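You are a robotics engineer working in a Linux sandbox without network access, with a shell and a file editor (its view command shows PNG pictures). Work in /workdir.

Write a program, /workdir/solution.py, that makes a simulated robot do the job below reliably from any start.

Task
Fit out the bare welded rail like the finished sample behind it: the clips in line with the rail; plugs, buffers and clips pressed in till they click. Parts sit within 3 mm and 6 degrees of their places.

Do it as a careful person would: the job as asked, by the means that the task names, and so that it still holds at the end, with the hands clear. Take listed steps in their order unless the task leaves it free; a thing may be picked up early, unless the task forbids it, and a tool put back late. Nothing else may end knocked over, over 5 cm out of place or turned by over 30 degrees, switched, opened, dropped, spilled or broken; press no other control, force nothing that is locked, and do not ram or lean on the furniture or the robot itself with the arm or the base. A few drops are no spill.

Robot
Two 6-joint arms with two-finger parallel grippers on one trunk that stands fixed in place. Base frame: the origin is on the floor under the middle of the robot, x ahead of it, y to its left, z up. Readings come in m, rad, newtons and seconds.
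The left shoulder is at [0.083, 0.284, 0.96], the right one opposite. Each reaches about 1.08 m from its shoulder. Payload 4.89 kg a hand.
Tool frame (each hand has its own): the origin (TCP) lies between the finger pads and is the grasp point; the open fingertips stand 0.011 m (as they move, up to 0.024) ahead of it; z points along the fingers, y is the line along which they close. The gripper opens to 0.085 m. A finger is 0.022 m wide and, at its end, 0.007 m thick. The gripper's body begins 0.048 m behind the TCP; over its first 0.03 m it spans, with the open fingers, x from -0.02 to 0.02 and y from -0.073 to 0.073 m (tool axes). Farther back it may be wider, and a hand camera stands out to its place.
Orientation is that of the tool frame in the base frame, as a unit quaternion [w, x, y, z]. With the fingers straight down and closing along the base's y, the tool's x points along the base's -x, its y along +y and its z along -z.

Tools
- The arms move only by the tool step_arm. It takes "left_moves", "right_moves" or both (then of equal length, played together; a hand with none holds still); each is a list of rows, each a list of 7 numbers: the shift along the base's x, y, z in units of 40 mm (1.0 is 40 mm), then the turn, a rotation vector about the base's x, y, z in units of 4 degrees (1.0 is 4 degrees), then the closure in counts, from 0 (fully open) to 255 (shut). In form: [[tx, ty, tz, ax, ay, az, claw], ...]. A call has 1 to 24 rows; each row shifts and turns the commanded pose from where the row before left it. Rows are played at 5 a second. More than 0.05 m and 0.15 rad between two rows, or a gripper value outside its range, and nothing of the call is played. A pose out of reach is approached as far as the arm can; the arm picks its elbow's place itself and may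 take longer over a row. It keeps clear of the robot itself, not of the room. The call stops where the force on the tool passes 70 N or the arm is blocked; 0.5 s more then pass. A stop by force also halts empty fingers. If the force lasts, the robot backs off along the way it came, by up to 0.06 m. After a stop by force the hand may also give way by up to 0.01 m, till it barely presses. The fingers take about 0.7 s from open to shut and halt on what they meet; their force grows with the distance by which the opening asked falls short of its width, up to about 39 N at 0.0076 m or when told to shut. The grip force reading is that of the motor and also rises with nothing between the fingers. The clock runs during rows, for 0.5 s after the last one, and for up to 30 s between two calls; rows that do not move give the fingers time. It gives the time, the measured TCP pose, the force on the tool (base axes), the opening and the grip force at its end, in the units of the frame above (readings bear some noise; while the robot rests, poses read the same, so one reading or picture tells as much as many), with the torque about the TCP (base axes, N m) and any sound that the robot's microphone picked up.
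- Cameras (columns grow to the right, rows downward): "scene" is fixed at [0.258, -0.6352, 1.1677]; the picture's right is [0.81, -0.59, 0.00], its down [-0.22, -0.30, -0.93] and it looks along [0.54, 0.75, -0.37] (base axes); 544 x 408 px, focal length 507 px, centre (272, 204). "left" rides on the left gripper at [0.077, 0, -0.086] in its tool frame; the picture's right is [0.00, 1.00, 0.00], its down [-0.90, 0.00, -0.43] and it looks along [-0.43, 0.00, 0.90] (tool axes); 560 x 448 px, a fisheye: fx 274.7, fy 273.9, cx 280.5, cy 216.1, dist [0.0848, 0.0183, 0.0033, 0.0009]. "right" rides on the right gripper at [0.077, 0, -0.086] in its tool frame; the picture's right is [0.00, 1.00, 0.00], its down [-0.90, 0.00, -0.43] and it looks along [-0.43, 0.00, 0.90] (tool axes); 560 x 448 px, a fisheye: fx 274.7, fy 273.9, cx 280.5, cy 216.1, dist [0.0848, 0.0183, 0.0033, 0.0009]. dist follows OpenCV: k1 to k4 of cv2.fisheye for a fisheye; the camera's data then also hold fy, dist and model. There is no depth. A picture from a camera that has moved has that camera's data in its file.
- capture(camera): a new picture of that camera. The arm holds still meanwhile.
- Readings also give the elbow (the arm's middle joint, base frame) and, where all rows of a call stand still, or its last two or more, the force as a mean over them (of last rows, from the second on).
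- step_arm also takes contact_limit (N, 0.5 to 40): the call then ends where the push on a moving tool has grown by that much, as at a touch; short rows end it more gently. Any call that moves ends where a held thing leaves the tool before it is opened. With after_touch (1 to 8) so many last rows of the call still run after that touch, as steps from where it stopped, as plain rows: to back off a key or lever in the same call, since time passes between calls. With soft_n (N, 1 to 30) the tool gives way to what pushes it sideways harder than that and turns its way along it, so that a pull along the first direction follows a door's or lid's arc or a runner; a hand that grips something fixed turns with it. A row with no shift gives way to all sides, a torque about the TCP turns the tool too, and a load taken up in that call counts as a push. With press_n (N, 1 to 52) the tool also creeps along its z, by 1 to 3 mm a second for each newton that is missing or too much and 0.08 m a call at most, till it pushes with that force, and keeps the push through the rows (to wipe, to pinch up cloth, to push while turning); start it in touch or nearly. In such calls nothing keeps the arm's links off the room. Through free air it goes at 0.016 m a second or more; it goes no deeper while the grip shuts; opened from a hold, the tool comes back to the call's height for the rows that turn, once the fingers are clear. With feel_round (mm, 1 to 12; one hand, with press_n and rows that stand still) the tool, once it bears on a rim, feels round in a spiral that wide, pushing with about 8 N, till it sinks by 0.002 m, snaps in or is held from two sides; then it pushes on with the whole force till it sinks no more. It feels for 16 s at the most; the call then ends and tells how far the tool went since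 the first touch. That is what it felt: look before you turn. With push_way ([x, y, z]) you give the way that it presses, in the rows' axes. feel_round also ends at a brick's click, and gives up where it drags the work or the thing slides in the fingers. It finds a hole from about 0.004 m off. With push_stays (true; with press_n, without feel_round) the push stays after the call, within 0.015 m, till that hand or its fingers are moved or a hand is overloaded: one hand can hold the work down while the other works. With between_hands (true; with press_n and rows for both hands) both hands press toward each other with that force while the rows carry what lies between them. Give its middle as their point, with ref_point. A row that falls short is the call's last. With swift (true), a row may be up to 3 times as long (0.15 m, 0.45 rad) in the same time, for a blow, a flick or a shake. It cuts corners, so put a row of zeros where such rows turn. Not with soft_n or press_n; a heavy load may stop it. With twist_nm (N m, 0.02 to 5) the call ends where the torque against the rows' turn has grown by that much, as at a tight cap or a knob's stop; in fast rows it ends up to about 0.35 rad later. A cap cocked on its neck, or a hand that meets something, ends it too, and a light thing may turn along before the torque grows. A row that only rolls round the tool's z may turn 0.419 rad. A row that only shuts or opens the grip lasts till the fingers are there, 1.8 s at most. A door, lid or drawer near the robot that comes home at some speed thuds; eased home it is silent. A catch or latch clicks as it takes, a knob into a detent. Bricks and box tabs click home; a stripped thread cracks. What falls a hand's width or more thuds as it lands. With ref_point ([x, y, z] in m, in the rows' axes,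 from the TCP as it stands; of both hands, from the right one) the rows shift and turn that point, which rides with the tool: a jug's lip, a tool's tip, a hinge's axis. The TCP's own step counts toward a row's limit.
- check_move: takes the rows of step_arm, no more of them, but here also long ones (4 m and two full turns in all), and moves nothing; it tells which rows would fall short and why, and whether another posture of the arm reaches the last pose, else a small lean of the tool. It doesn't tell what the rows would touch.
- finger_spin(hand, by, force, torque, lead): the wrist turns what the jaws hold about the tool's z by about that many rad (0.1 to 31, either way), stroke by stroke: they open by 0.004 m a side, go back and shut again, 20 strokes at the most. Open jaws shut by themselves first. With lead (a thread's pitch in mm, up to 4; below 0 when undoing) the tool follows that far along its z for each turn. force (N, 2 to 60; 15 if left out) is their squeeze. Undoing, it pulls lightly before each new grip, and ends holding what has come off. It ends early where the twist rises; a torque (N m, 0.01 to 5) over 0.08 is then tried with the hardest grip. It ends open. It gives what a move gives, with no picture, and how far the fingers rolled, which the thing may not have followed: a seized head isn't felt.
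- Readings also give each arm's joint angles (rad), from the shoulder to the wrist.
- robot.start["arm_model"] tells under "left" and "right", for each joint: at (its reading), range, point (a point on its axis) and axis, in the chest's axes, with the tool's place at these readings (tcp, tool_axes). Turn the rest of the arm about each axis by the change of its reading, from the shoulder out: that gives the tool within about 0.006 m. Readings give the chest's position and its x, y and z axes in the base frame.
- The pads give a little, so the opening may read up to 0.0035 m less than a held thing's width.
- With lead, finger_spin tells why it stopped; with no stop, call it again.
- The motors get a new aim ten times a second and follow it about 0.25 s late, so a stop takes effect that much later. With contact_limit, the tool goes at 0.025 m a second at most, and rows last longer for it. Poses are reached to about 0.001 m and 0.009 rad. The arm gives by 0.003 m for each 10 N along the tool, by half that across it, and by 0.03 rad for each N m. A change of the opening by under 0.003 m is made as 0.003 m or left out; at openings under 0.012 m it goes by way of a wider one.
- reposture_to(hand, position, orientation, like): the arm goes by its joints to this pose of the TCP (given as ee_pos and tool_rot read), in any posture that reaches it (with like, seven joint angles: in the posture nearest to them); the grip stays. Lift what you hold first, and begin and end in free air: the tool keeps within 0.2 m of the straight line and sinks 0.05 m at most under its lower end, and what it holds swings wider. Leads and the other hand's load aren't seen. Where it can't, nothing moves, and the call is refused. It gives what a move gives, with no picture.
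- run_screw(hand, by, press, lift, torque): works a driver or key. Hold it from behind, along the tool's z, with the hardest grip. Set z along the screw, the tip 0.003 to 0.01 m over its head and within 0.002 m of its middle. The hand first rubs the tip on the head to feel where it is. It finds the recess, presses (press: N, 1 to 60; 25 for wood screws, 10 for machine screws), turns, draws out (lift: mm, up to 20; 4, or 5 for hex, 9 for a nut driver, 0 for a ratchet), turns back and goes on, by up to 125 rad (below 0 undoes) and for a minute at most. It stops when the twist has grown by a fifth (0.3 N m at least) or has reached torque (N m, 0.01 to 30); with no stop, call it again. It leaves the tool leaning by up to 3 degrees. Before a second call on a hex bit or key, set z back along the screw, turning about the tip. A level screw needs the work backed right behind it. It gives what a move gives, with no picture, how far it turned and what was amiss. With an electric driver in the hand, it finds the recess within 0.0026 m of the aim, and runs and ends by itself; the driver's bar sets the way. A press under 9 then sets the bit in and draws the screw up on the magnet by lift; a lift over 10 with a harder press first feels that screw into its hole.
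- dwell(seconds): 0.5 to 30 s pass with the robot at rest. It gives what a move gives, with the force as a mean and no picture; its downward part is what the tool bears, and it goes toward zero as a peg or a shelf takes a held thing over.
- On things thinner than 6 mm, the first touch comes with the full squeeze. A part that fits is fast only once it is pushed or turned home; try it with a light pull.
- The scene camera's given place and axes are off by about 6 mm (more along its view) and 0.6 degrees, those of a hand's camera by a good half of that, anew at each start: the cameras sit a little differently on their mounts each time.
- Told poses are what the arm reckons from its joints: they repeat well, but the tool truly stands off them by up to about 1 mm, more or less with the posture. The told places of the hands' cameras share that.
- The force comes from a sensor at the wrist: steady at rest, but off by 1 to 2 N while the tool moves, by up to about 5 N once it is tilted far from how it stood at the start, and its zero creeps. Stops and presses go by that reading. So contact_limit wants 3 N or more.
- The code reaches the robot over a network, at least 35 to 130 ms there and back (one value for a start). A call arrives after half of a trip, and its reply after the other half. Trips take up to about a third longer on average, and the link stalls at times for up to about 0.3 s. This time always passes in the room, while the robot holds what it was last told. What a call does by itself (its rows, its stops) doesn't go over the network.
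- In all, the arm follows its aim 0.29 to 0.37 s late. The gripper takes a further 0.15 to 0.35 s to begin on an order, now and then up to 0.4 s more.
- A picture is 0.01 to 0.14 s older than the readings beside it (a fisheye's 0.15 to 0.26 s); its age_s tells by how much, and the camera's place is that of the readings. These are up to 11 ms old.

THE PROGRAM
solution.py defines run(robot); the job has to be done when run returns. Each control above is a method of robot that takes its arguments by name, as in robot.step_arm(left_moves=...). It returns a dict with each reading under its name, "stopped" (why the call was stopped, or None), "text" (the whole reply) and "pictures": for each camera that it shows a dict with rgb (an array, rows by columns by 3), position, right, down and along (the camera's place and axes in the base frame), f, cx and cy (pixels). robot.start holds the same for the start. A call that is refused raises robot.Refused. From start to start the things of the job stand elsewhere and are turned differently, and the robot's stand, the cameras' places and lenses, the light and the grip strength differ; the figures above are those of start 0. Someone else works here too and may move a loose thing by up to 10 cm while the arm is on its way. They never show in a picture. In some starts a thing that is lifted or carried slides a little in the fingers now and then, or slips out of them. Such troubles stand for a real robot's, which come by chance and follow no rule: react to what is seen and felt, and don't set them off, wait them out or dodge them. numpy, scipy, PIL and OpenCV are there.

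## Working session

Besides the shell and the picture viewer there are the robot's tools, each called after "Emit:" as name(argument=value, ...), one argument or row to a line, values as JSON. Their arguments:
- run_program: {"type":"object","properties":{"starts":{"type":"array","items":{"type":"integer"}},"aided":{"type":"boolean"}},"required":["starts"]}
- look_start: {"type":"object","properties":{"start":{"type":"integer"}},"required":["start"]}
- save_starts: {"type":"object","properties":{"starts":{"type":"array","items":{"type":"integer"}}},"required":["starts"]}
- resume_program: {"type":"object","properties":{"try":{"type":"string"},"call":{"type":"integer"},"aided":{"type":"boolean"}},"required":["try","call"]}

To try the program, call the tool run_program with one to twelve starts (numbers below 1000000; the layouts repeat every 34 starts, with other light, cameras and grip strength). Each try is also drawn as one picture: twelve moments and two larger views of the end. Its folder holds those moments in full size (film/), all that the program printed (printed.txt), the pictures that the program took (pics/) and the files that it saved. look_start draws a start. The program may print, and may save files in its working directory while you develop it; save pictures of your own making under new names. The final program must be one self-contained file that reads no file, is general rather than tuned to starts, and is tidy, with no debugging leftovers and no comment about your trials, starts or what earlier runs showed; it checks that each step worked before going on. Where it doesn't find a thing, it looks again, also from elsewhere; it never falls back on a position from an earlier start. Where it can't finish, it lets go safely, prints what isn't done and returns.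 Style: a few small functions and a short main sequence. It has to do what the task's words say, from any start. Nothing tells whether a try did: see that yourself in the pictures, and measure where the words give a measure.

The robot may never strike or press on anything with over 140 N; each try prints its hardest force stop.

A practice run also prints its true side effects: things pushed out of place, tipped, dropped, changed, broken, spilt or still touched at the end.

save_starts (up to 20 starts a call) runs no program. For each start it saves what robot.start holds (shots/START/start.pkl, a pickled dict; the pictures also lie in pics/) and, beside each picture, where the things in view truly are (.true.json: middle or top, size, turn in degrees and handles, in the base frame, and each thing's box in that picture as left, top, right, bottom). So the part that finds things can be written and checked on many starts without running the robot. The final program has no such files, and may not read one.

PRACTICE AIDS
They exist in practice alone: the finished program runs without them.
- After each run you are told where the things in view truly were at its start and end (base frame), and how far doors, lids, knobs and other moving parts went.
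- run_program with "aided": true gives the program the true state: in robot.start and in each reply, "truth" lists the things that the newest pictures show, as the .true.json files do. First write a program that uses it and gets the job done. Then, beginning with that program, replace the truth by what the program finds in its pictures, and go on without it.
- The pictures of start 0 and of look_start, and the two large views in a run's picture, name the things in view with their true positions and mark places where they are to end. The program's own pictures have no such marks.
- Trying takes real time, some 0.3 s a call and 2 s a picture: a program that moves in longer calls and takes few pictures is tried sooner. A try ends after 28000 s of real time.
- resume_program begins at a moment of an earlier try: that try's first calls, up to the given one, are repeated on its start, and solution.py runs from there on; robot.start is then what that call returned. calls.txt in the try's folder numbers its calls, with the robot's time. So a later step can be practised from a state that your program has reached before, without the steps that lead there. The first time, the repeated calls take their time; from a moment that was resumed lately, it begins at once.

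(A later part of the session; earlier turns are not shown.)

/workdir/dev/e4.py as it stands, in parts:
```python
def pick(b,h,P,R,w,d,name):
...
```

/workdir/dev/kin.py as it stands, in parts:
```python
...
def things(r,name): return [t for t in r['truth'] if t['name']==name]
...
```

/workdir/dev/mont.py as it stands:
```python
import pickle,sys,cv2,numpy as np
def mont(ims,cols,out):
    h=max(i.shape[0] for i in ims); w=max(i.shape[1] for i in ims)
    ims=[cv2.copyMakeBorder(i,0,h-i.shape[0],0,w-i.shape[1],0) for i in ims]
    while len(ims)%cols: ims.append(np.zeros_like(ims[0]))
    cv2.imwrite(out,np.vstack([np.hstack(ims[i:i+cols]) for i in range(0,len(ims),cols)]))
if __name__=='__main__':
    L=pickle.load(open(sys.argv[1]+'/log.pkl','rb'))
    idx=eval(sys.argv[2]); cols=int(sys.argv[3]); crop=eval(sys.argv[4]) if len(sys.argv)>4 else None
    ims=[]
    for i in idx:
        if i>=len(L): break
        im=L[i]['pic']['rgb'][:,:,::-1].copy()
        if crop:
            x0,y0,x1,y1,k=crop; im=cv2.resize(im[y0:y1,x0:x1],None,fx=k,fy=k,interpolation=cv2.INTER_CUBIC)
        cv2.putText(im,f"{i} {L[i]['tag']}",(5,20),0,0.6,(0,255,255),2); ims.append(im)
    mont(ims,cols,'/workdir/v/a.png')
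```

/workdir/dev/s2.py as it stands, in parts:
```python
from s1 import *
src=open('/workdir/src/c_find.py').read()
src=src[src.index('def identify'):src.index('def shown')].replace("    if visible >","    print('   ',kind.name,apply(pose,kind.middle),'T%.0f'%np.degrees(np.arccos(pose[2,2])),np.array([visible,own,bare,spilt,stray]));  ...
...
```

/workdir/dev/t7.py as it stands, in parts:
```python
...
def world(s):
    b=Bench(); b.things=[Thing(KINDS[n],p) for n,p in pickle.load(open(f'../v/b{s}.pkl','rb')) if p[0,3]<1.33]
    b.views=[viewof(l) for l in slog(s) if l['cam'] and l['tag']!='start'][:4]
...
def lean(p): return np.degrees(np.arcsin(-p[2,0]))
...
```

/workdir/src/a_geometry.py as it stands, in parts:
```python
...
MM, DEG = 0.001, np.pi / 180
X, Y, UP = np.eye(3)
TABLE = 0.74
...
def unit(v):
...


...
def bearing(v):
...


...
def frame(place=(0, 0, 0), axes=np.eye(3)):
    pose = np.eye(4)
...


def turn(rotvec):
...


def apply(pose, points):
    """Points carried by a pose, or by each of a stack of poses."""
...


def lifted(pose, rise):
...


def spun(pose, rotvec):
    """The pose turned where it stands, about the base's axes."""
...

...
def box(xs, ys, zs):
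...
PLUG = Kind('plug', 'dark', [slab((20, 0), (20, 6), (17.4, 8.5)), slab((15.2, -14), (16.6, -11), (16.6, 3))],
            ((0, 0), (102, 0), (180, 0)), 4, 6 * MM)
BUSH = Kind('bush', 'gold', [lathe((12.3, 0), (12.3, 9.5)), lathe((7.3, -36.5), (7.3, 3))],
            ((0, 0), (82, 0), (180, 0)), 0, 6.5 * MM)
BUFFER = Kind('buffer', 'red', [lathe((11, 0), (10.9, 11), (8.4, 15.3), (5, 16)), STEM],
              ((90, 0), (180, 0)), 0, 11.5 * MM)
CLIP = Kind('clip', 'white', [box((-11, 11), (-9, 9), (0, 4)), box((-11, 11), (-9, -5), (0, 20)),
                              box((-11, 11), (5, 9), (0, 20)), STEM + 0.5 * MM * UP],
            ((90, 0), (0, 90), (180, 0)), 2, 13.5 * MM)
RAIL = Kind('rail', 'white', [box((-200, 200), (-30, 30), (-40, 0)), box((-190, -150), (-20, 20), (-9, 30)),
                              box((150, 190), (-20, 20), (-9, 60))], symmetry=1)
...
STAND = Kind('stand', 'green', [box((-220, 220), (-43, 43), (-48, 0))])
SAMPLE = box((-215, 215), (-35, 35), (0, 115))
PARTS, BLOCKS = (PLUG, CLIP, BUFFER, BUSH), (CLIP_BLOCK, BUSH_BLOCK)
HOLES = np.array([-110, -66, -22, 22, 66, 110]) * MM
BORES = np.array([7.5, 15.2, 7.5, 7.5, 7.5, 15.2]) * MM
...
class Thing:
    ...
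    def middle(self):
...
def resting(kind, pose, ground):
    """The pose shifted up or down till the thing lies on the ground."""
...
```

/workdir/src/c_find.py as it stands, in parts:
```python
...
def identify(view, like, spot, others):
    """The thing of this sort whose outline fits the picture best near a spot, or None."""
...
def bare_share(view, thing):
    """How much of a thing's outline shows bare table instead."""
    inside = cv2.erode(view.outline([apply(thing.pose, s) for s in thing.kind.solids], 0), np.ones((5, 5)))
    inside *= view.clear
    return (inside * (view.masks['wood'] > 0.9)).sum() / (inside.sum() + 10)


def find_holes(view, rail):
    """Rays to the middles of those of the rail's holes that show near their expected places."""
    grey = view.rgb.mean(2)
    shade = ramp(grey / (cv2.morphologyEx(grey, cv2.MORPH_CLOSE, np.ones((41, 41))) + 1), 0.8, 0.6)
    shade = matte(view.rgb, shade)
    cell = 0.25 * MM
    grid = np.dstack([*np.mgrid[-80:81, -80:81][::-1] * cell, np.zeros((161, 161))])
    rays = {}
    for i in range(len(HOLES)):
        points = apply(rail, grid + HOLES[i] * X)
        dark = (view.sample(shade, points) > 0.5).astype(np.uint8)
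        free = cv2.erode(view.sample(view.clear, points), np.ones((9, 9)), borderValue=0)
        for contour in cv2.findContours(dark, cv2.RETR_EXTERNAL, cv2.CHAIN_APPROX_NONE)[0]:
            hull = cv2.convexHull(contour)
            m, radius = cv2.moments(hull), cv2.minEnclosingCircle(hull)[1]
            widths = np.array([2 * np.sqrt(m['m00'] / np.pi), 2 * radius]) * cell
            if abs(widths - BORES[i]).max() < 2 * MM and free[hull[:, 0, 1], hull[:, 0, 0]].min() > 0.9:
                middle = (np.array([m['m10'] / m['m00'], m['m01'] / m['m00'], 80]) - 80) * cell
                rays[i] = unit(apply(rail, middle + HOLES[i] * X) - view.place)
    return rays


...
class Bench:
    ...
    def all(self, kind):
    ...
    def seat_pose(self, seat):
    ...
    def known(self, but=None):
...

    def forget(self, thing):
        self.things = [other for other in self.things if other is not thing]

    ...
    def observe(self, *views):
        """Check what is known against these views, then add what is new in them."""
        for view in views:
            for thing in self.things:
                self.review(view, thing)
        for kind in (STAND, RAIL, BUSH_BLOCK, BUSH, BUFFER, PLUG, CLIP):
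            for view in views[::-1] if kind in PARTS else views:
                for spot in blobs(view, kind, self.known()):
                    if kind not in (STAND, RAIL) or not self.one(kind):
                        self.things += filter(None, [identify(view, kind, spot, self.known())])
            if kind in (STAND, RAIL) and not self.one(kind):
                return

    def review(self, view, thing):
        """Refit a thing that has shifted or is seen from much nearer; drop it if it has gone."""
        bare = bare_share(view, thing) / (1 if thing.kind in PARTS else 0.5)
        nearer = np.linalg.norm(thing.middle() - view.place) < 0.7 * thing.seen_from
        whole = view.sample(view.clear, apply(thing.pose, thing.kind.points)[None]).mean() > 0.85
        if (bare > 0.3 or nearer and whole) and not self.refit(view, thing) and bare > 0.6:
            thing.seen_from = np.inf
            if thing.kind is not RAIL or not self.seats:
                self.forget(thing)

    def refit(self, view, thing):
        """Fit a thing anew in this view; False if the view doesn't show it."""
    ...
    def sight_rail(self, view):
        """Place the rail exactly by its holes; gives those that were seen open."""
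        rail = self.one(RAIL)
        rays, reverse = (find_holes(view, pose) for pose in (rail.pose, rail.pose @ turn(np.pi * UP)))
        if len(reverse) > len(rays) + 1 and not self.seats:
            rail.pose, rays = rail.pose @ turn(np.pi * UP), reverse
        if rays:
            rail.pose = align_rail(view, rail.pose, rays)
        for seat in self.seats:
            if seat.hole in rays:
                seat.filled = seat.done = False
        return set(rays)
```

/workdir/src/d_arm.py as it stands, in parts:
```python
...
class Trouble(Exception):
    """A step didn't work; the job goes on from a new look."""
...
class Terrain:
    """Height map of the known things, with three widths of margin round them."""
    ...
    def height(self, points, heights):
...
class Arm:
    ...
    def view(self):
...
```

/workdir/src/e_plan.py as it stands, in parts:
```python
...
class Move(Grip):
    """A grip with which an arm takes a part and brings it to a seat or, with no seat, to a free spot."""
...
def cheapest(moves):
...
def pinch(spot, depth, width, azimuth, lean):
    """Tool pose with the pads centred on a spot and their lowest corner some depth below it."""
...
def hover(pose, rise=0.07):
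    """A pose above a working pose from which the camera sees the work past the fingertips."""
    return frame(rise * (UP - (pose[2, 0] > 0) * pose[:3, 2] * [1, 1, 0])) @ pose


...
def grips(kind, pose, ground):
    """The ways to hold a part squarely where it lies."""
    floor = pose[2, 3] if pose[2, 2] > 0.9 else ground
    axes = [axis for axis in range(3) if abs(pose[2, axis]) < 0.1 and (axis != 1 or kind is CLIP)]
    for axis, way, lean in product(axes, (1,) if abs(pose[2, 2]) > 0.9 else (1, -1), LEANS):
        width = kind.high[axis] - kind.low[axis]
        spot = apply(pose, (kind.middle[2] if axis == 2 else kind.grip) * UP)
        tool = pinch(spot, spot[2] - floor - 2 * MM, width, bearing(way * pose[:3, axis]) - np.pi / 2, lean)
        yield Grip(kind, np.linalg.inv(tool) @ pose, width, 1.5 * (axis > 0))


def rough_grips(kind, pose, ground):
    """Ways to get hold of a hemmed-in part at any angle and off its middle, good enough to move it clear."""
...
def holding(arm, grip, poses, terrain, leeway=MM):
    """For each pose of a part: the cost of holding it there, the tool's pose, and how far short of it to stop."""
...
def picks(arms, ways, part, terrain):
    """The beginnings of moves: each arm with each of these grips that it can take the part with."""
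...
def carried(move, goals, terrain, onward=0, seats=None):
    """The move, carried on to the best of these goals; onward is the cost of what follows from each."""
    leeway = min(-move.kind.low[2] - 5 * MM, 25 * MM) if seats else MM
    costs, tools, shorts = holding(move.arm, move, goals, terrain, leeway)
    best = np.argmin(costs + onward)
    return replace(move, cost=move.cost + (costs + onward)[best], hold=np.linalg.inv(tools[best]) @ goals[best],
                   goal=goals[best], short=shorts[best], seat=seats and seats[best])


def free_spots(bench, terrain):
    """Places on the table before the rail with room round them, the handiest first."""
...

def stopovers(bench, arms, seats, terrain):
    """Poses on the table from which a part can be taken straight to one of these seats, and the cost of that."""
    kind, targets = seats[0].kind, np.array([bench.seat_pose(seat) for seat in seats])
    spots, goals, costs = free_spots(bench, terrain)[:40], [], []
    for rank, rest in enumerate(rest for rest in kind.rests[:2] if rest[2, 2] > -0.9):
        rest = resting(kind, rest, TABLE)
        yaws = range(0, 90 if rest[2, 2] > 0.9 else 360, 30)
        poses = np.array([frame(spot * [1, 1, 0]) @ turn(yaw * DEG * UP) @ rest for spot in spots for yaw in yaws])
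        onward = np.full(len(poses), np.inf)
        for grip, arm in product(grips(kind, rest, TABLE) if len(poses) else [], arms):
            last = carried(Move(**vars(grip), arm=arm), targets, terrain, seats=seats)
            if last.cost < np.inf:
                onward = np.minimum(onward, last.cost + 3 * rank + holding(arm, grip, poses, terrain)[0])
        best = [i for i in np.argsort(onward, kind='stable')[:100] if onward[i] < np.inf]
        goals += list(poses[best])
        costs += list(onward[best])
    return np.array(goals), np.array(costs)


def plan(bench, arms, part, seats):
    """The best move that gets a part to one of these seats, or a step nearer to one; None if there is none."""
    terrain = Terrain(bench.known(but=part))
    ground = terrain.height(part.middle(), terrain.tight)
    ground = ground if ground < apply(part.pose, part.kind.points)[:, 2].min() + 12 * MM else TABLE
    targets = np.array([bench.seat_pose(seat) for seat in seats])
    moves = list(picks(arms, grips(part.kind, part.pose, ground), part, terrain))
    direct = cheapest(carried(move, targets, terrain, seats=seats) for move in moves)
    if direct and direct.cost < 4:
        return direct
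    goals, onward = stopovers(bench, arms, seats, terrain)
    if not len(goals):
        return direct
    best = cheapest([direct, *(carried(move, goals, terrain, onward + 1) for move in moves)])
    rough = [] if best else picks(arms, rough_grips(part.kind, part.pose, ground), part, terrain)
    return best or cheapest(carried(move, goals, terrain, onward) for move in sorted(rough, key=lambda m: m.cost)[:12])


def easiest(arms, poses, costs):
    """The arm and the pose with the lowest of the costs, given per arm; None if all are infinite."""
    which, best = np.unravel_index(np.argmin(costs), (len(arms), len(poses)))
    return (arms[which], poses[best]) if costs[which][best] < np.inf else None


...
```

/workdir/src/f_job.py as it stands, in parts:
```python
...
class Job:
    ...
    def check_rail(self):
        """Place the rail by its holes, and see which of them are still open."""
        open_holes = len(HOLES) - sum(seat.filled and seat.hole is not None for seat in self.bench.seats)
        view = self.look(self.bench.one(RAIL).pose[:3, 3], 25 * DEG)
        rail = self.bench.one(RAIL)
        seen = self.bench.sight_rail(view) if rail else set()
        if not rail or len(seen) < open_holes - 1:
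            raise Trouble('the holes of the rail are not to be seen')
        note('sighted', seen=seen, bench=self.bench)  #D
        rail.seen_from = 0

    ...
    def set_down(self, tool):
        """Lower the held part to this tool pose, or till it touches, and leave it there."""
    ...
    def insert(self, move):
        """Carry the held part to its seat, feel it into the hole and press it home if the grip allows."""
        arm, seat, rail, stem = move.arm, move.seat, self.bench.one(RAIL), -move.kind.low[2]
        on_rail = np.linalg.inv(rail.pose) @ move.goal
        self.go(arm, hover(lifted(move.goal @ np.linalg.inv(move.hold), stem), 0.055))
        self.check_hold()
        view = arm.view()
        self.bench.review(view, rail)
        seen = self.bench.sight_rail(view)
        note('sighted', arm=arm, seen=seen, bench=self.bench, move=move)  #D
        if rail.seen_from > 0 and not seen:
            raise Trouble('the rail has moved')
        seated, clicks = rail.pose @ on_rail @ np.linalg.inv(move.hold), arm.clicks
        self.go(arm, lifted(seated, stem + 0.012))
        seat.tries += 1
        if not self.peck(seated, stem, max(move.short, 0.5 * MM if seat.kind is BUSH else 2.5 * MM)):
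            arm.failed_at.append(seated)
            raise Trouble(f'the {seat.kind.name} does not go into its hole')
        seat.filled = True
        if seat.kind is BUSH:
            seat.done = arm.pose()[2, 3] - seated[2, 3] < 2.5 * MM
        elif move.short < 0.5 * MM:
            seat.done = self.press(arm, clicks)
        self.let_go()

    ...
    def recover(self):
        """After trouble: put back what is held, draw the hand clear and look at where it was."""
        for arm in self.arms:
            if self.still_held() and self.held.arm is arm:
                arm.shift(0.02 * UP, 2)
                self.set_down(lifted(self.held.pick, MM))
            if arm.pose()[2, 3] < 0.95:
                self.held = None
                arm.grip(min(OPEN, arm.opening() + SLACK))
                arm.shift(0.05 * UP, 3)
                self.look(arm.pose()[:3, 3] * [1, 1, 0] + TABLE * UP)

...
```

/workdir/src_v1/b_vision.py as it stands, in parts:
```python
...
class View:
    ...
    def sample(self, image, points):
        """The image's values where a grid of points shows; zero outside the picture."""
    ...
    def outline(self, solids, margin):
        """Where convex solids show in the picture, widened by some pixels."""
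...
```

```bash
cd /workdir; cp -r src src_v2; python3 - <<'E'
import re
def sub(f,a,b,n=1):
    s=open(f).read(); assert s.count(a)>=1,(f,a); assert n!=1 or s.count(a)==1,(f,a,s.count(a)); open(f,'w').write(s.replace(a,b))
A,C,P,J='src/a_geometry.py','src/c_find.py','src/e_plan.py','src/f_job.py'
sub(A,"((0, 0), (102, 0), (180, 0)), 4","((0, 0), (73, 0), (180, 0)), 4")
sub(A,"((90, 0), (180, 0)), 0, 11.5","((90, 0), (120, 0), (180, 0), (51, 0)), 0, 11.5")
sub(A,"((90, 0), (0, 90), (180, 0)), 2","((90, 0), (0, 90), (180, 0), (0, 50)), 2")
sub(A,"SAMPLE = box((-215, 215), (-35, 35), (0, 115))\n","SAMPLE = box((-215, 215), (-35, 35), (0, 115))\nDECK = box((-148, 148), (-26, 26), (-1, 0))\n")
sub(C,'''    """How much of a thing's outline shows bare table instead."""
    inside = cv2.erode(view.outline([apply(thing.pose, s) for s in thing.kind.solids], 0), np.ones((5, 5)))
    inside *= view.clear
''','''    """How much of a thing's outline shows bare table instead. The rail's walls mirror it, so its top counts."""
    solids = [apply(thing.pose, solid) for solid in ([DECK] if thing.kind is RAIL else thing.kind.solids)]
    inside = cv2.erode(view.outline(solids, 0), np.ones((5, 5))) * view.clear
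''')
sub(C,'''        free = cv2.erode(view.sample(view.clear, points), np.ones((9, 9)), borderValue=0)
''','''        free = cv2.erode(view.sample(view.clear, points), np.ones((9, 9)), borderValue=0)
        if view.sample(view.masks['gold'], points)[40:-40, 40:-40].mean() > 0.2:
            continue
''')
sub(C,'''                    if kind not in (STAND, RAIL) or not self.one(kind):
                        self.things += filter(None, [identify(view, kind, spot, self.known())])
''','''                    if kind not in (STAND, RAIL) or not self.one(kind):
                        self.add(identify(view, kind, spot, self.known()))
''')
sub(C,'''    def forget(self, thing):''','''    def add(self, thing):
        """Take note of a thing, if there is one: as loose, or as standing in its seat."""
        seat = thing and next((seat for seat in self.seats if self.sits_in(thing, seat)), None)
        if seat:
            seat.filled = True
        elif thing:
            self.things.append(thing)

    def sits_in(self, thing, seat):
        shift = thing.pose[:3, 3] - self.seat_pose(seat)[:3, 3]
        return thing.kind is seat.kind and thing.pose[2, 2] > 0.9 and np.linalg.norm(shift) < 6 * MM

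    def forget(self, thing):''')
sub(C,'''        if (bare > 0.3 or nearer and whole) and not self.refit(view, thing) and bare > 0.6:
            thing.seen_from = np.inf
            if thing.kind is not RAIL or not self.seats:
                self.forget(thing)
''','''        if (bare > 0.3 or nearer and whole) and not self.refit(view, thing) and bare > 0.6:
            thing.seen_from = np.inf
            if thing.kind is not RAIL or not self.seats:
                self.forget(thing)
''')
sub(C,'''        for seat in self.seats:
            if seat.hole in rays:
                seat.filled = seat.done = False
        return set(rays)
''','''        for seat in self.seats:
            if seat.hole in rays:
                seat.filled = seat.done = False
        return set(rays)

    def check_bushes(self, view):
        """No click tells that a bush is home, and nothing holds it there, so see that each one is."""
        for seat in self.seats:
            if seat.kind is BUSH and seat.filled:
                found = identify(view, BUSH, self.seat_pose(seat)[:3, 3], self.known(but=seat))
                if not (found and self.sits_in(found, seat)):
                    seat.filled = seat.done = False
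''')
# planner
sub(P,"frame(rise * (UP - (pose[2, 0] > 0) * pose[:3, 2] * [1, 1, 0])) @ pose","frame(rise * (UP - (pose[2, 0] > 0) * pose[:3, 2] * [1.3, 1.3, 0])) @ pose")
s=open(P).read()
i,j=s.index('def stopovers'),s.index('def easiest')
s=s[:i]+'''def laid_out(kind, rest, spots):
    """A rest pose at each of these spots, turned every way."""
    rest = resting(kind, frame(-rest[:3, 3]) @ rest, TABLE)
    yaws = range(0, 90 if rest[2, 2] > 0.9 else 360, 30)
    return np.array([frame(spot * [1, 1, 0]) @ turn(yaw * DEG * UP) @ rest for spot in spots for yaw in yaws])


def stopovers(arms, part, spots, targets, seats, terrain):
    """Poses in which to set a part down on its way to these seats, each with the cost of going on from there."""
    kind = part.kind
    found = [(pose, 15 + 0.02 * i) for i, pose in enumerate(laid_out(kind, part.pose, spots[:8]))]
    for rank, rest in enumerate(rest for rest in kind.rests[:2] if rest[2, 2] > -0.3):
        poses = laid_out(kind, rest, spots)
        onward = np.full(len(poses), np.inf)
        for grip, arm in product(grips(kind, resting(kind, rest, TABLE), TABLE), arms):
            last = carried(Move(**vars(grip), arm=arm), targets, terrain, seats=seats)
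            if last.cost < np.inf:
                onward = np.minimum(onward, 1 + last.cost + 3 * rank + holding(arm, grip, poses, terrain)[0])
        for i in np.argsort(onward, kind='stable')[:100]:
            found.append((poses[i], onward[i]))
            if part.pose[2, 2] < -0.9 and rest[2, 2] < 0.9:      # let go of a little early, it falls into its rest
                tipped = spun(poses[i], 17 * DEG * unit(np.cross(UP, poses[i][:3, 2])))
                found.append((resting(kind, tipped, TABLE), onward[i] + 1))
    return map(np.array, zip(*(entry for entry in found if entry[1] < np.inf)))


def plan(bench, arms, part, seats):
    """The best move that gets a part to one of these seats, or a step nearer to one; None if there is none."""
    terrain = Terrain(bench.known(but=part))
    ground = terrain.height(part.middle(), terrain.tight)
    ground = ground if ground < apply(part.pose, part.kind.points)[:, 2].min() + 12 * MM else TABLE
    targets = np.array([bench.seat_pose(seat) for seat in seats])
    moves = list(picks(arms, grips(part.kind, part.pose, ground), part, terrain))
    direct = cheapest(carried(move, targets, terrain, seats=seats) for move in moves)
    spots = [] if direct and direct.cost < 4 else free_spots(bench, terrain)[:40]
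    if not len(spots):
        return direct
    goals, onward = stopovers(arms, part, spots, targets, seats, terrain)
    best = cheapest([direct, *(carried(move, goals, terrain, onward) for move in moves)])
    rough = [] if best else picks(arms, rough_grips(part.kind, part.pose, ground), part, terrain)
    return best or cheapest(carried(move, goals, terrain, onward) for move in sorted(rough, key=lambda m: m.cost)[:12])


'''+s[j:]
open(P,'w').write(s)
sub(P,"25 * MM) if seats else MM","25 * MM) if seats else 5 * MM")
# job
sub(J,'''        if not rail or len(seen) < open_holes - 1:
            raise Trouble('the holes of the rail are not to be seen')
''','''        if not rail or len(seen) < open_holes - 1:
            raise Trouble('the holes of the rail are not to be seen')
        self.bench.check_bushes(view)
''')
sub(J,"seat.done = arm.pose()[2, 3] - seated[2, 3] < 2.5 * MM","seat.done = arm.pose()[2, 3] - seated[2, 3] < move.short + 3 * MM")
sub(J,'''                self.set_down(lifted(self.held.pick, MM))
            if arm.pose()[2, 3] < 0.95:
                self.held = None
''','''                self.set_down(lifted(self.held.pick, MM))
        self.held = None
        for arm in self.arms:
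            if arm.pose()[2, 3] < 0.95:
''')
E
cd dev; cat > t8.py <<'E'
# offline: dropped parts, planning chain
from t7 import *
def overlap(b,part):
    T=Terrain(b.known(but=part)); pts=apply(part.pose,part.kind.points); pts=np.vstack([pts,(pts+pts.mean(0))/2,pts.mean(0)])
    h=T.height(pts,cv2.erode(T.tight,np.ones((3,3)))); return (pts[:,2]-h).min()<-1e-4
def one(seed):
    g=np.random.default_rng(seed); s=int(g.integers(34)); b,arms=world(s); t=time.time()
    kind=PARTS[seed%4]; part=b.all(kind)[int(g.integers(2))]; seats=[x for x in b.seats if x.kind is kind]
    for k in PARTS[:seed%4]:
        for x in b.seats: x.filled|=x.kind is k
        b.things=[x for x in b.things if x.kind is not k]
    if g.random()<.5:
        seats.pop(int(g.integers(2))).filled=True; b.things=[x for x in b.things if x.kind is not kind or x is part]
    p0=part.pose[:3,3].copy(); rail=b.one(RAIL)
    for _ in range(500):
        p1=b.seat_pose(seats[0])[:3,3]; p=p0+(p1-p0)*min(1,g.uniform(0,1.3))+g.normal(0,.025,3); ri=int(g.integers(len(kind.rests)))
        loc=apply(np.linalg.inv(rail.pose),p); ground=.78 if abs(loc[0])<.14 and abs(loc[1])<.022 else TABLE
        part.pose=resting(kind,frame(p*[1,1,0])@turn(g.uniform(0,7)*UP)@kind.rests[ri],ground)
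        if not overlap(b,part): break
    T=Terrain(b.known(but=part)); out=[]; m0=part.middle(); loc=apply(np.linalg.inv(rail.pose),m0); yaw=np.degrees(bearing(part.pose[:3,0]))
    for _ in range(5):
        move=plan(b,arms,part,seats)
        if not move: out.append('NOPLAN'); break
        out.append(f"{move.arm.name[0].upper()}{'' if move.seat else '*' if move.exact else '~'}{lean(move.pick):.0f}>{np.degrees(np.arccos(np.clip(move.goal[2,2],-1,1))):.0f}/{move.cost:.1f}")
        if move.seat: break
        pose=move.goal; tl=np.arccos(np.clip(pose[2,2],-1,1)); r=min(kind.rests,key=lambda r:(abs(np.arccos(r[2,2])-tl+.16*(tl<2)*(tl>1.4))))
        dt=np.arccos(r[2,2])-tl
        if abs(dt)>.05: pose=resting(kind,spun(pose,dt*unit(np.cross(UP,pose[:3,2]))),TABLE)
        part.pose=pose
    else: out.append('LOOP')
    return f"{seed} L{s} {kind.name} rest{ri} at {m0*1000} x{yaw:.0f} rail {loc[:2]*1000} {time.time()-t:.0f}s "+' '.join(out)
if __name__=='__main__':
    np.set_printoptions(precision=0)
    cv2.setNumThreads(1); S=range(*map(int,sys.argv[1].split(':'))) if ':' in sys.argv[1] else map(int,sys.argv[1:])
    with Pool(2) as p:
        for r in p.imap(one,S): print(r,flush=True)
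E
export OMP_NUM_THREADS=1 OPENBLAS_NUM_THREADS=1; time timeout 560 python3 t8.py 0:80
```

```text
0 L28 plug rest0 at [ 760. -262.  751.] x-67 rail [ 159. -219.] 0s R24>0/0.3
1 L16 clip rest3 at [810. -14. 752.] x132 rail [-83.  58.] 0s R37>0/3.3
2 L28 buffer rest1 at [771.  48. 754.] x157 rail [-109.  -64.] 1s R*12>90/4.7 R-37>0/2.1
3 L27 bush rest2 at [827. -33. 763.] x64 rail [120. -67.] 9s L*37>99/7.2 L-37>0/1.3
4 L24 plug rest1 at [806. 194. 758.] x71 rail [-231.  -34.] 4s L~24>73/22.1 L*-37>0/1.7 L-0>0/0.1
5 L22 clip rest2 at [839.  70. 795.] x18 rail [11. 15.] 2s L*-45>107/4.0 R-45>0/1.0
6 L15 buffer rest0 at [855. 288. 751.] x-175 rail [-214.   33.] 1s L-37>0/2.1
7 L32 bush rest0 at [898. 134. 803.] x102 rail [-79. -15.] 0s L24>0/0.3
8 L24 plug rest1 at [ 776. -178.  758.] x149 rail [ 137. -100.] 1s R*-24>0/2.9 L-0>0/0.1
9 L14 clip rest2 at [ 835. -158.  755.] x-27 rail [144. -92.] 2s R*45>107/4.8 R-53>0/1.0
10 L26 buffer rest2 at [825. 220. 753.] x-58 rail [ -83. -129.] 5s L*-53>90/3.3 L-37>0/1.1
11 L4 bush rest1 at [693. 168. 750.] x52 rail [-155. -166.] 0s L-37>0/2.2
12 L20 plug rest2 at [ 702. -293.  751.] x46 rail [-246.  152.] 8s R*-0>180/15.1 R*-0>180/15.1 R*-0>180/15.1 R*-0>180/15.1 R*-0>180/15.1 LOOP
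13 L30 clip rest2 at [971. 251. 795.] x33 rail [-123.   13.] 4s L~24>180/23.1 R*45>107/3.9 L-37>0/1.1
14 L5 buffer rest0 at [832.  72. 751.] x-65 rail [-18. -56.] 0s L-37>0/2.4
15 L31 bush rest2 at [861. -86. 763.] x139 rail [-41.  89.] 8s R*-53>82/6.5 R-37>0/1.2
16 L18 plug rest0 at [876. -83. 751.] x-38 rail [-231.   76.] 0s R37>0/0.6
17 L25 clip rest2 at [700.  32. 755.] x-65 rail [ -89. -122.] 2s R*37>107/9.9 L37>0/2.6
18 L30 buffer rest2 at [768. 157. 753.] x-129 rail [  -1. -174.] 6s L*-53>90/3.4 L-37>0/1.1
19 L20 bush rest2 at [ 738. -208.  763.] x164 rail [-160.  117.] 8s R*-37>99/8.3 R-37>0/1.2
20 L30 plug rest0 at [878. 129. 751.] x36 rail [ 11. -61.] 2s L~24>0/7.5 L24>0/0.3
21 L10 clip rest1 at [ 868. -204.  791.] x38 rail [-87. -20.] 2s R*-0>90/8.2 R-53>0/2.6
22 L26 buffer rest1 at [837. 274. 754.] x132 rail [-138. -124.] 1s L*-12>90/2.4 L-37>0/1.1
23 L1 bush rest1 at [757.  20. 750.] x87 rail [ 26. 142.] 7s R*0>82/5.4 L-37>0/1.3
24 L13 plug rest1 at [928.  61. 758.] x-62 rail [-118.  -65.] 1s R*45>0/2.4 L45>0/0.7
25 L17 clip rest0 at [960. 132. 749.] x-44 rail [ -25. -109.] 0s L-37>0/3.8
26 L29 buffer rest0 at [821. -69. 751.] x-152 rail [-25. -70.] 0s R-37>0/2.2
27 L0 bush rest1 at [873. -85. 750.] x4 rail [-160.   88.] 0s R-37>0/1.8
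28 L22 plug rest2 at [ 826. -154.  751.] x-32 rail [-210.   52.] 8s R*24>180/15.4 L*-0>180/15.1 L*-0>180/15.1 L*-0>180/15.1 L*-0>180/15.1 LOOP
29 L31 clip rest1 at [798.  90. 751.] x34 rail [ 29. -84.] 2s L*-0>90/8.2 L-53>0/2.5
30 L3 buffer rest0 at [944.  48. 751.] x44 rail [-63. -48.] 2s L~24>90/11.4 R-37>0/2.1
31 L18 bush rest2 at [864. -29. 763.] x8 rail [-176.   75.] 9s R*-53>82/6.5 L-37>0/1.2
32 L29 plug rest2 at [806.  -5. 751.] x-91 rail [-84. -99.] 8s L*12>180/15.1 L*-0>180/15.1 L*-0>180/15.1 L*-0>180/15.1 L*-0>180/15.1 LOOP
33 L29 clip rest3 at [765.  14. 752.] x45 rail [ -93. -143.] 4s R~-0>50/21.2 L*37>90/8.6 R-45>0/2.6
34 L2 buffer rest0 at [771.  62. 751.] x1 rail [ -17. -100.] 0s L-37>0/2.0
35 L3 bush rest2 at [746. -42. 763.] x-129 rail [  49. -234.] 7s L*-53>82/7.4 L-37>0/2.2
36 L13 plug rest0 at [887. -75. 751.] x15 rail [  15. -112.] 0s R37>0/0.5
37 L5 clip rest3 at [790. 196. 752.] x98 rail [-141.  -98.] 0s L24>0/2.2
38 L8 buffer rest3 at [792. 146. 750.] x-91 rail [-65. -95.] 0s L24>0/0.8
39 L33 bush rest2 at [815. -99. 763.] x92 rail [ 54. -93.] 10s L*-53>82/6.5 R-37>0/1.2
40 L19 plug rest0 at [ 836. -175.  751.] x69 rail [279. -72.] 0s R24>0/0.3
41 L22 clip rest3 at [782. 144. 752.] x-118 rail [91. 64.] 2s L~0>50/22.1 L-37>0/2.1
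42 L3 buffer rest3 at [ 918. -105.  750.] x-45 rail [ 91. -56.] 1s R*-37>51/17.0 R-24>0/1.6
43 L17 bush rest0 at [1027.  152.  763.] x106 rail [-69. -55.] 0s L53>0/3.0
44 L22 plug rest2 at [ 773. -184.  751.] x82 rail [-234.  106.] 8s R*12>180/15.1 L*-0>180/15.1 L*-0>180/15.1 L*-0>180/15.1 L*-0>180/15.1 LOOP
45 L31 clip rest2 at [954.  -2. 795.] x-121 rail [-130.    2.] 4s R~37>180/22.5 R*37>107/3.9 R-53>0/1.1
46 L17 buffer rest1 at [995.  43. 754.] x-49 rail [ 44. -43.] 1s L~37>90/11.5 L-37>0/2.2
47 L3 bush rest2 at [890. -22. 763.] x-16 rail [ 12. -93.] 6s L*-53>82/7.5 L-37>0/2.2
48 L4 plug rest2 at [730.  35. 751.] x-63 rail [ -23. -126.] 10s R*-0>180/15.1 R*-0>180/15.1 R*-0>180/15.1 R*-0>180/15.1 R*-0>180/15.1 LOOP
49 L1 clip rest1 at [766. -18. 751.] x39 rail [-13. 132.] 2s R*-0>90/8.6 R37>0/2.9
50 L26 buffer rest0 at [836. 214. 751.] x132 rail [ -78. -118.] 3s L*-0>90/3.3 L-37>0/1.1
51 L13 bush rest0 at [ 862. -127.  763.] x-60 rail [  67. -139.] 0s R45>0/1.9
52 L32 plug rest2 at [893.  85. 791.] x6 rail [-30. -22.] 6s L*24>180/15.3 R*-0>180/15.1 R*-0>180/15.1 R*-0>180/15.1 R*-0>180/15.1 LOOP
53 L25 clip rest3 at [703.  -1. 752.] x-83 rail [ -55. -119.] 0s R-37>0/2.1
54 L10 buffer rest2 at [854. -76. 793.] x58 rail [34. 21.] 3s L*53>90/4.2 R-37>0/1.1
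55 L32 bush rest1 at [843. 174. 750.] x-51 rail [-121.  -68.] 0s L37>0/1.4
56 L12 plug rest1 at [827.  -2. 758.] x-92 rail [ 21. -76.] 1s L*24>0/1.7 L-0>0/0.1
57 L2 clip rest3 at [822. 213. 752.] x-69 rail [-172.  -64.] 1s L*-37>90/10.7 R45>0/3.6
58 L17 buffer rest1 at [839. 171. 754.] x56 rail [ -14. -236.] 1s L~0>90/10.7 L-37>0/2.1
59 L26 bush rest2 at [ 866. -162.  763.] x30 rail [291. -42.] 5s R*-53>82/6.4 L-37>0/1.3
60 L5 plug rest1 at [792.  11. 758.] x-47 rail [ 43. -96.] 2s L~0>73/21.7 L*37>0/1.8 L12>0/0.1
61 L14 clip rest2 at [898. 116. 755.] x20 rail [-134.  -53.] 3s L~24>180/21.9 R*-45>107/3.9 L-37>0/1.0
62 L15 buffer rest2 at [777.  65. 753.] x86 rail [  6. -52.] 5s L*12>180/16.1 L*-53>90/3.2 R-37>0/1.1
63 L15 bush rest0 at [904. 155. 763.] x115 rail [-79.  78.] 0s L12>0/0.2
64 L17 plug rest1 at [ 940. -162.  758.] x-109 rail [254. -14.] 0s R*-37>0/3.2 R45>0/1.4
65 L5 clip rest1 at [765. 104. 751.] x19 rail [ -50. -123.] 2s L*0>90/8.3 L37>0/2.6
66 L32 buffer rest3 at [816. 195. 750.] x-175 rail [-143.  -95.] 0s L-24>0/0.7
67 L26 bush rest2 at [841. -59. 763.] x-18 rail [192. -79.] 7s R*-53>82/6.5 L-37>0/1.3
68 L16 plug rest1 at [ 842. -181.  758.] x-101 rail [-241.   -8.] 4s R~0>73/21.2 L*24>0/1.7 L12>0/0.1
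69 L1 clip rest2 at [837. -31. 755.] x-154 rail [-24.  61.] 2s R*24>107/11.5 R37>0/3.0
70 L21 buffer rest1 at [724. 205. 754.] x1 rail [ 62. 188.] 1s L*-12>90/2.4 R-37>0/1.1
71 L32 bush rest2 at [909. 131. 803.] x81 rail [-76.  -4.] 6s L*-45>99/7.2 L-37>0/1.2
72 L32 plug rest0 at [ 839. -239.  751.] x21 rail [292. -88.] 0s R24>0/0.3
73 L27 clip rest1 at [790. 170. 751.] x-37 rail [ -79. -122.] 1s L~-0>90/13.3 L37>0/3.1
74 L6 buffer rest0 at [902. -45. 791.] x-113 rail [-26.  -2.] 3s R*24>90/3.6 L-37>0/1.1
75 L22 bush rest1 at [850.   1. 790.] x20 rail [-58.  12.] 0s R-37>0/2.2
76 L19 plug rest1 at [840. -67. 758.] x130 rail [171. -77.] 6s R*12>73/16.2 R*0>73/15.1 R*0>73/15.1 R*0>73/15.1 R*0>73/15.1 LOOP
77 L2 clip rest3 at [799. 203. 752.] x52 rail [-160.  -85.] 2s L~0>50/21.7 L-24>0/2.2
78 L24 buffer rest0 at [867.  10. 791.] x-167 rail [-42.   9.] 0s L-37>0/1.2
79 L3 bush rest2 at [896. -31. 763.] x150 rail [ 21. -86.] 6s R*-53>82/7.5 L-37>0/2.2
real	2m19.602s
user	4m19.436s
sys	0m6.168s
```

```bash
cd /workdir; python3 - <<'E'
P='src/e_plan.py'
s=open(P).read()
i,j=s.index('def laid_out'),s.index('def easiest')
s=s[:i]+'''def stopovers(arms, part, spots, seats, targets, terrain):
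    """Ever more poses in which to set a part down on its way to these seats, with the cost of going on from each."""
    kind, goals, onward = part.kind, np.empty((0, 4, 4)), np.empty(0)
    for rest in [rest for rest in kind.rests[:2] if rest[2, 2] > -0.3] + [frame(axes=part.pose[:3, :3])]:
        rest = resting(kind, rest, TABLE)
        yaws = range(0, 90 if abs(rest[2, 2]) > 0.9 else 360, 30)
        poses = np.array([frame(spot * [1, 1, 0]) @ turn(yaw * DEG * UP) @ rest for spot in spots for yaw in yaws])
        costs = np.full(len(poses), np.inf)
        for grip, arm in product(grips(kind, rest, TABLE), arms):
            move = Move(**vars(grip), arm=arm)
            last = cheapest([carried(move, targets, terrain, seats=seats), carried(move, goals, terrain, onward)])
            if last:
                costs = np.minimum(costs, 1 + last.cost + holding(arm, grip, poses, terrain)[0])
        best = [i for i in np.argsort(costs, kind='stable')[:100] if costs[i] < np.inf]
        goals, onward = np.vstack([goals, poses[best]]), np.append(onward, costs[best])
        if part.pose[2, 2] < -0.9 and abs(rest[2, 2]) < 0.9:      # turned a little too little, it falls into this rest
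            tipped = [resting(kind, spun(pose, 17 * DEG * unit(np.cross(UP, pose[:3, 2]))), TABLE) for pose in poses]
            goals, onward = np.vstack([goals, np.array(tipped)[best]]), np.append(onward, costs[best] + 1)
        yield goals, onward


def plan(bench, arms, part, seats):
    """The best move that gets a part to one of these seats, or a step nearer to one; None if there is none."""
    terrain = Terrain(bench.known(but=part))
    ground = terrain.height(part.middle(), terrain.tight)
    ground = ground if ground < apply(part.pose, part.kind.points)[:, 2].min() + 12 * MM else TABLE
    targets = np.array([bench.seat_pose(seat) for seat in seats])
    moves = list(picks(arms, grips(part.kind, part.pose, ground), part, terrain))
    best = cheapest(carried(move, targets, terrain, seats=seats) for move in moves)
    spots = [] if best and best.cost < 4 else free_spots(bench, terrain)[:40]
    if not len(spots):
        return best
    for goals, onward in stopovers(arms, part, spots, seats, targets, terrain):
        best = cheapest([best, *(carried(move, goals, terrain, onward) for move in moves)])
        if best:
            return best
    rough = sorted(picks(arms, rough_grips(part.kind, part.pose, ground), part, terrain), key=lambda move: move.cost)
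    return cheapest(carried(move, goals, terrain, onward) for move in rough[:12])


'''+s[j:]
s=s.replace('''    leeway = min(-move.kind.low[2]''','''    if not len(goals):
        return None
    leeway = min(-move.kind.low[2]''')
s=s.replace('''        tool = pinch(spot, spot[2] - floor - 2 * MM, width, bearing(way * pose[:3, axis]) - np.pi / 2, lean)
''','''        depth = min(spot[2] - floor - 2 * MM, 10 * MM)
        tool = pinch(spot, depth, width, bearing(way * pose[:3, axis]) - np.pi / 2, lean)
''')
open(P,'w').write(s)
E
cd dev; export OMP_NUM_THREADS=1 OPENBLAS_NUM_THREADS=1; time timeout 560 python3 t8.py 0:160 > /tmp/t8.txt; grep "plug\|NOPLAN\|LOOP" /tmp/t8.txt; awk '{print $(NF-1)}' /tmp/t8.txt | wc -l
```

```text
0 L28 plug rest0 at [ 760. -262.  751.] x-67 rail [ 159. -219.] 0s R24>0/0.3
4 L24 plug rest1 at [806. 194. 758.] x71 rail [-231.  -34.] 5s L~24>73/9.1 R-24>0/1.0
8 L24 plug rest1 at [ 776. -178.  758.] x149 rail [ 137. -100.] 0s R-24>0/2.2
12 L20 plug rest2 at [ 702. -293.  751.] x46 rail [-246.  152.] 2s L*37>90/4.0 L-37>0/1.1
16 L18 plug rest0 at [876. -83. 751.] x-38 rail [-231.   76.] 0s R37>0/0.6
20 L30 plug rest0 at [878. 129. 751.] x36 rail [ 11. -61.] 5s L~24>0/7.5 L24>0/0.3
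24 L13 plug rest1 at [928.  61. 758.] x-62 rail [-118.  -65.] 0s L-37>0/1.7
28 L22 plug rest2 at [ 826. -154.  751.] x-32 rail [-210.   52.] 2s R*45>90/4.0 R-37>0/1.1
32 L29 plug rest2 at [806.  -5. 751.] x-91 rail [-84. -99.] 2s L*37>90/4.0 L-37>0/1.1
36 L13 plug rest0 at [887. -75. 751.] x15 rail [  15. -112.] 0s R37>0/0.5
40 L19 plug rest0 at [ 836. -175.  751.] x69 rail [279. -72.] 0s R24>0/0.3
44 L22 plug rest2 at [ 773. -184.  751.] x82 rail [-234.  106.] 2s R*-53>90/3.9 R-24>0/1.0
48 L4 plug rest2 at [730.  35. 751.] x-63 rail [ -23. -126.] 3s L*-45>90/4.0 L-24>0/1.0
52 L32 plug rest2 at [893.  85. 791.] x6 rail [-30. -22.] 2s L*-45>90/3.9 R-24>0/1.0
56 L12 plug rest1 at [827.  -2. 758.] x-92 rail [ 21. -76.] 0s L24>0/1.2
60 L5 plug rest1 at [792.  11. 758.] x-47 rail [ 43. -96.] 5s L~0>73/8.8 L24>0/1.1
64 L17 plug rest1 at [ 940. -162.  758.] x-109 rail [254. -14.] 0s R24>0/1.7
68 L16 plug rest1 at [ 842. -181.  758.] x-101 rail [-241.   -8.] 5s R~0>73/8.3 R-37>0/1.1
72 L32 plug rest0 at [ 839. -239.  751.] x21 rail [292. -88.] 0s R24>0/0.3
76 L19 plug rest1 at [840. -67. 758.] x130 rail [171. -77.] 1s R*24>73/2.3 R-24>0/1.0
80 L30 plug rest0 at [905. 311. 751.] x-49 rail [-173.  -61.] 4s L~-0>0/7.5 L24>0/0.3
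84 L22 plug rest1 at [ 778. -227.  758.] x167 rail [-278.  107.] 0s R-37>0/1.1
86 L32 buffer rest2 at [855. 133. 753.] x53 rail [-79. -58.] 4s NOPLAN
88 L17 plug rest0 at [970.  36. 751.] x28 rail [ 60. -63.] 2s L~37>0/9.1 R45>0/1.4
92 L15 plug rest1 at [ 785. -150.  758.] x1 rail [222. -51.] 0s R-37>0/1.1
96 L28 plug rest0 at [745.   5. 751.] x26 rail [ -84. -107.] 0s L-12>0/0.2
100 L26 plug rest0 at [898. 245. 751.] x-51 rail [-117.  -61.] 5s L~24>0/7.5 L24>0/0.3
104 L23 plug rest1 at [824.  72. 758.] x101 rail [-47. -67.] 3s L*0>73/2.1 L-24>0/1.0
108 L0 plug rest0 at [ 760. -160.  751.] x-2 rail [-213.  213.] 0s L24>0/0.3
112 L6 plug rest0 at [ 777. -249.  751.] x-138 rail [-239.  106.] 0s R12>0/0.2
113 L9 clip rest1 at [766.  21. 751.] x84 rail [ 51. 190.] 1s NOPLAN
116 L8 plug rest0 at [825. 212. 751.] x22 rail [-129.  -57.] 0s L-0>0/1.1
120 L11 plug rest1 at [860.  73. 798.] x48 rail [-63.   8.] 1s L*12>73/2.2 L-24>0/1.0
124 L29 plug rest2 at [ 869. -331.  751.] x111 rail [219.  37.] 2s R*37>90/4.7 R-37>0/1.1
128 L24 plug rest1 at [835.  74. 798.] x-22 rail [-108.  -17.] 0s R-24>0/1.3
132 L29 plug rest0 at [667.   0. 751.] x-38 rail [ -57. -236.] 0s R-0>0/0.1
136 L33 plug rest0 at [ 845. -291.  751.] x86 rail [245. -60.] 0s R12>0/0.1
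140 L21 plug rest2 at [ 914. -119.  751.] x88 rail [-201.  -81.] 2s R*-53>90/4.0 L-24>0/1.0
141 L13 clip rest1 at [937.  75. 751.] x-33 rail [-132.  -56.] 1s NOPLAN
144 L10 plug rest0 at [ 743. -310.  751.] x-29 rail [-218.   78.] 0s R-0>0/0.1
145 L17 clip rest3 at [939.  87. 752.] x-51 rail [  25. -112.] 1s NOPLAN
148 L3 plug rest0 at [901. -39. 751.] x-166 rail [ 28. -80.] 0s R24>0/0.4
150 L17 buffer rest3 at [1101.   66.  750.] x43 rail [-18.  47.] 1s NOPLAN
152 L23 plug rest0 at [778. 146. 751.] x149 rail [-129.  -98.] 0s L12>0/0.1
156 L33 plug rest0 at [ 761. -306.  751.] x-65 rail [ 261. -144.] 0s R45>0/1.6
160
real	3m52.248s
user	7m27.671s
sys	0m7.912s
```

```bash
cd /workdir/dev; python3 - <<'E'
s=open('t8.py').read()
s=s.replace("        if not move: out.append('NOPLAN'); break\n","""        if not move:
            out.append('NOPLAN'); im=np.full((300,300,3),200,np.uint8)
            for th in sorted(b.known(),key=lambda t:t is part):
                for so in th.solids():
                    cv2.fillConvexPoly(im,cv2.convexHull(((so[:,1::-1]-part.middle()[1::-1])*-1500+150).round().astype(np.int32)),(0,0,255) if th is part else (int(min(255,(so[:,2].max()-.74)*2500)),80,0))
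            cv2.putText(im,f'{seed} {kind.name}{ri}',(5,20),0,.6,(0,0,0),1); cv2.imwrite(f'/tmp/np{seed}.png',im); break
""")
open('t8.py','w').write(s)
E
export OMP_NUM_THREADS=1 OPENBLAS_NUM_THREADS=1; rm -f /tmp/np*.png; python3 t8.py 86 113 141 145 150; python3 -c "
from mont import mont; import cv2,glob
mont([cv2.imread(f) for f in sorted(glob.glob('/tmp/np*.png'))],5,'../v/a.png')"
```

```text
86 L32 buffer rest2 at [855. 133. 753.] x53 rail [-79. -58.] 4s NOPLAN
113 L9 clip rest1 at [766.  21. 751.] x84 rail [ 51. 190.] 2s NOPLAN
141 L13 clip rest1 at [937.  75. 751.] x-33 rail [-132.  -56.] 2s NOPLAN
145 L17 clip rest3 at [939.  87. 752.] x-51 rail [  25. -112.] 1s NOPLAN
150 L17 buffer rest3 at [1101.   66.  750.] x43 rail [-18.  47.] 1s NOPLAN
```

View /workdir/v/a.png

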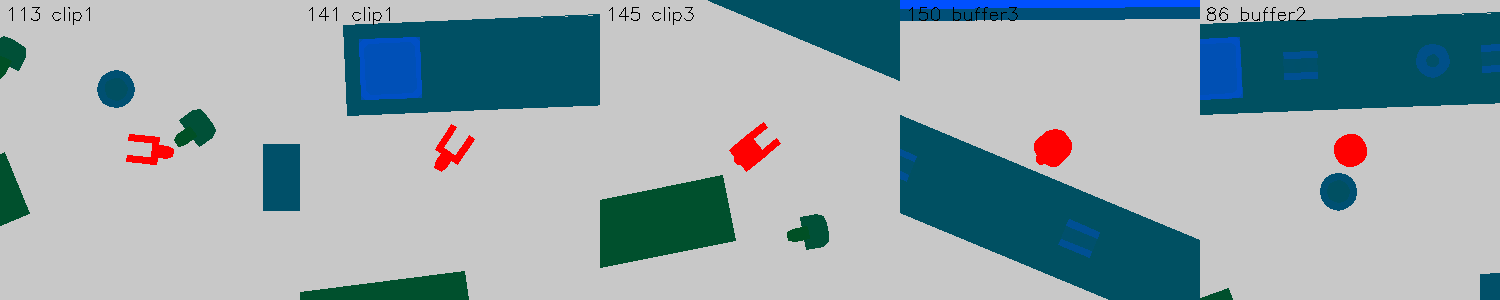

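```bash
cd /workdir/dev; export OMP_NUM_THREADS=1 OPENBLAS_NUM_THREADS=1; cat > u2.py <<'E'
import t8,lib,sys
from t8 import *
op=lib.picks
def dbg(arms,ways,part,terrain):
    ways=list(ways); r=list(op(arms,ways,part,terrain)); print('picks',len(ways),len(r),[(round(m.cost,1),round(lean(m.pick)),round(np.degrees(bearing(m.pick[:3,1]))),round(m.width*1000)) for m in sorted(r,key=lambda m:m.cost)[:12]]); return r
lib.picks=dbg
os_=lib.stopovers
def so(*a):
    for g,o in os_(*a): print('goals',len(g),np.sort(o)[[0,-1]] if len(o) else ''); yield g,o
lib.stopovers=so
for s in sys.argv[1:]: print(t8.one(int(s)))
E
python3 u2.py 113 141 145 150
```

```text
picks 44 6 [(np.float64(2.7), 24, 174, 18), (np.float64(2.8), -24, -6, 18), (np.float64(2.9), -24, -6, 18), (np.float64(2.9), -37, -6, 18), (np.float64(3.0), 24, 174, 18), (np.float64(3.6), -37, -6, 18)]
goals 100 [2.99 3.17]
goals 100 [2.99 3.17]
goals 100 [2.99 3.17]
picks 216 17 [(np.float64(6.7), 24, 60, 32), (np.float64(6.8), 24, 60, 32), (np.float64(7.1), 24, 60, 32), (np.float64(7.2), 24, 60, 32), (np.float64(7.6), 0, 75, 31), (np.float64(7.7), 0, 75, 31), (np.float64(7.7), 24, 75, 31), (np.float64(7.8), 24, 75, 31), (np.float64(7.8), 24, 45, 31), (np.float64(7.8), 24, 45, 31), (np.float64(7.8), 24, 180, 20), (np.float64(7.9), 37, 60, 32)]
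113 L9 clip rest1 at [766.23  20.74 751.  ] x84 rail [ 50.96 190.07] 1s NOPLAN
picks 44 0 []
goals 100 [2.   2.35]
goals 100 [2.   2.35]
goals 100 [2.   2.35]
picks 216 15 [(np.float64(6.9), 37, 90, 26), (np.float64(6.9), 24, 90, 26), (np.float64(7.3), 37, 90, 26), (np.float64(7.4), 24, 90, 26), (np.float64(7.7), 24, 75, 23), (np.float64(7.9), 37, 75, 23), (np.float64(7.9), 37, 90, 26), (np.float64(7.9), 37, 105, 30), (np.float64(8.1), 24, 105, 30), (np.float64(8.4), 37, 90, 26), (np.float64(8.5), 24, 120, 32), (np.float64(8.5), 37, 105, 30)]
141 L13 clip rest1 at [936.83  74.84 751.  ] x-33 rail [-132.16  -56.25] 1s NOPLAN
picks 22 8 [(np.float64(1.8), 37, 39, 18), (np.float64(1.9), 24, 39, 18), (np.float64(2.0), -37, -141, 18), (np.float64(2.1), -45, -141, 18), (np.float64(2.2), -24, -141, 18), (np.float64(2.3), -53, -141, 18), (np.float64(2.8), 12, 39, 18), (np.float64(3.0), -12, -141, 18)]
goals 61 [2.74 5.38]
goals 61 [2.74 5.38]
goals 61 [2.74 5.38]
picks 216 45 [(np.float64(6.2), 24, 75, 32), (np.float64(6.2), 24, 60, 27), (np.float64(6.3), 37, 45, 21), (np.float64(6.3), 37, 30, 22), (np.float64(6.3), 24, 45, 21), (np.float64(6.6), 24, 30, 22), (np.float64(6.7), 37, 15, 28), (np.float64(6.7), 24, 60, 27), (np.float64(6.8), 24, 45, 21), (np.float64(6.9), 37, 90, 34), (np.float64(6.9), 24, 75, 32), (np.float64(6.9), 37, 105, 34)]
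145 L17 clip rest3 at [938.57  86.98 751.64] x-51 rail [  24.91 -111.59] 1s NOPLAN
picks 22 0 []
goals 100 [3.11 4.51]
goals 200 [3.11 4.51]
picks 216 0 []
150 L17 buffer rest3 at [1101.48   65.9   750.36] x43 rail [-18.28  46.9 ] 1s NOPLAN
```

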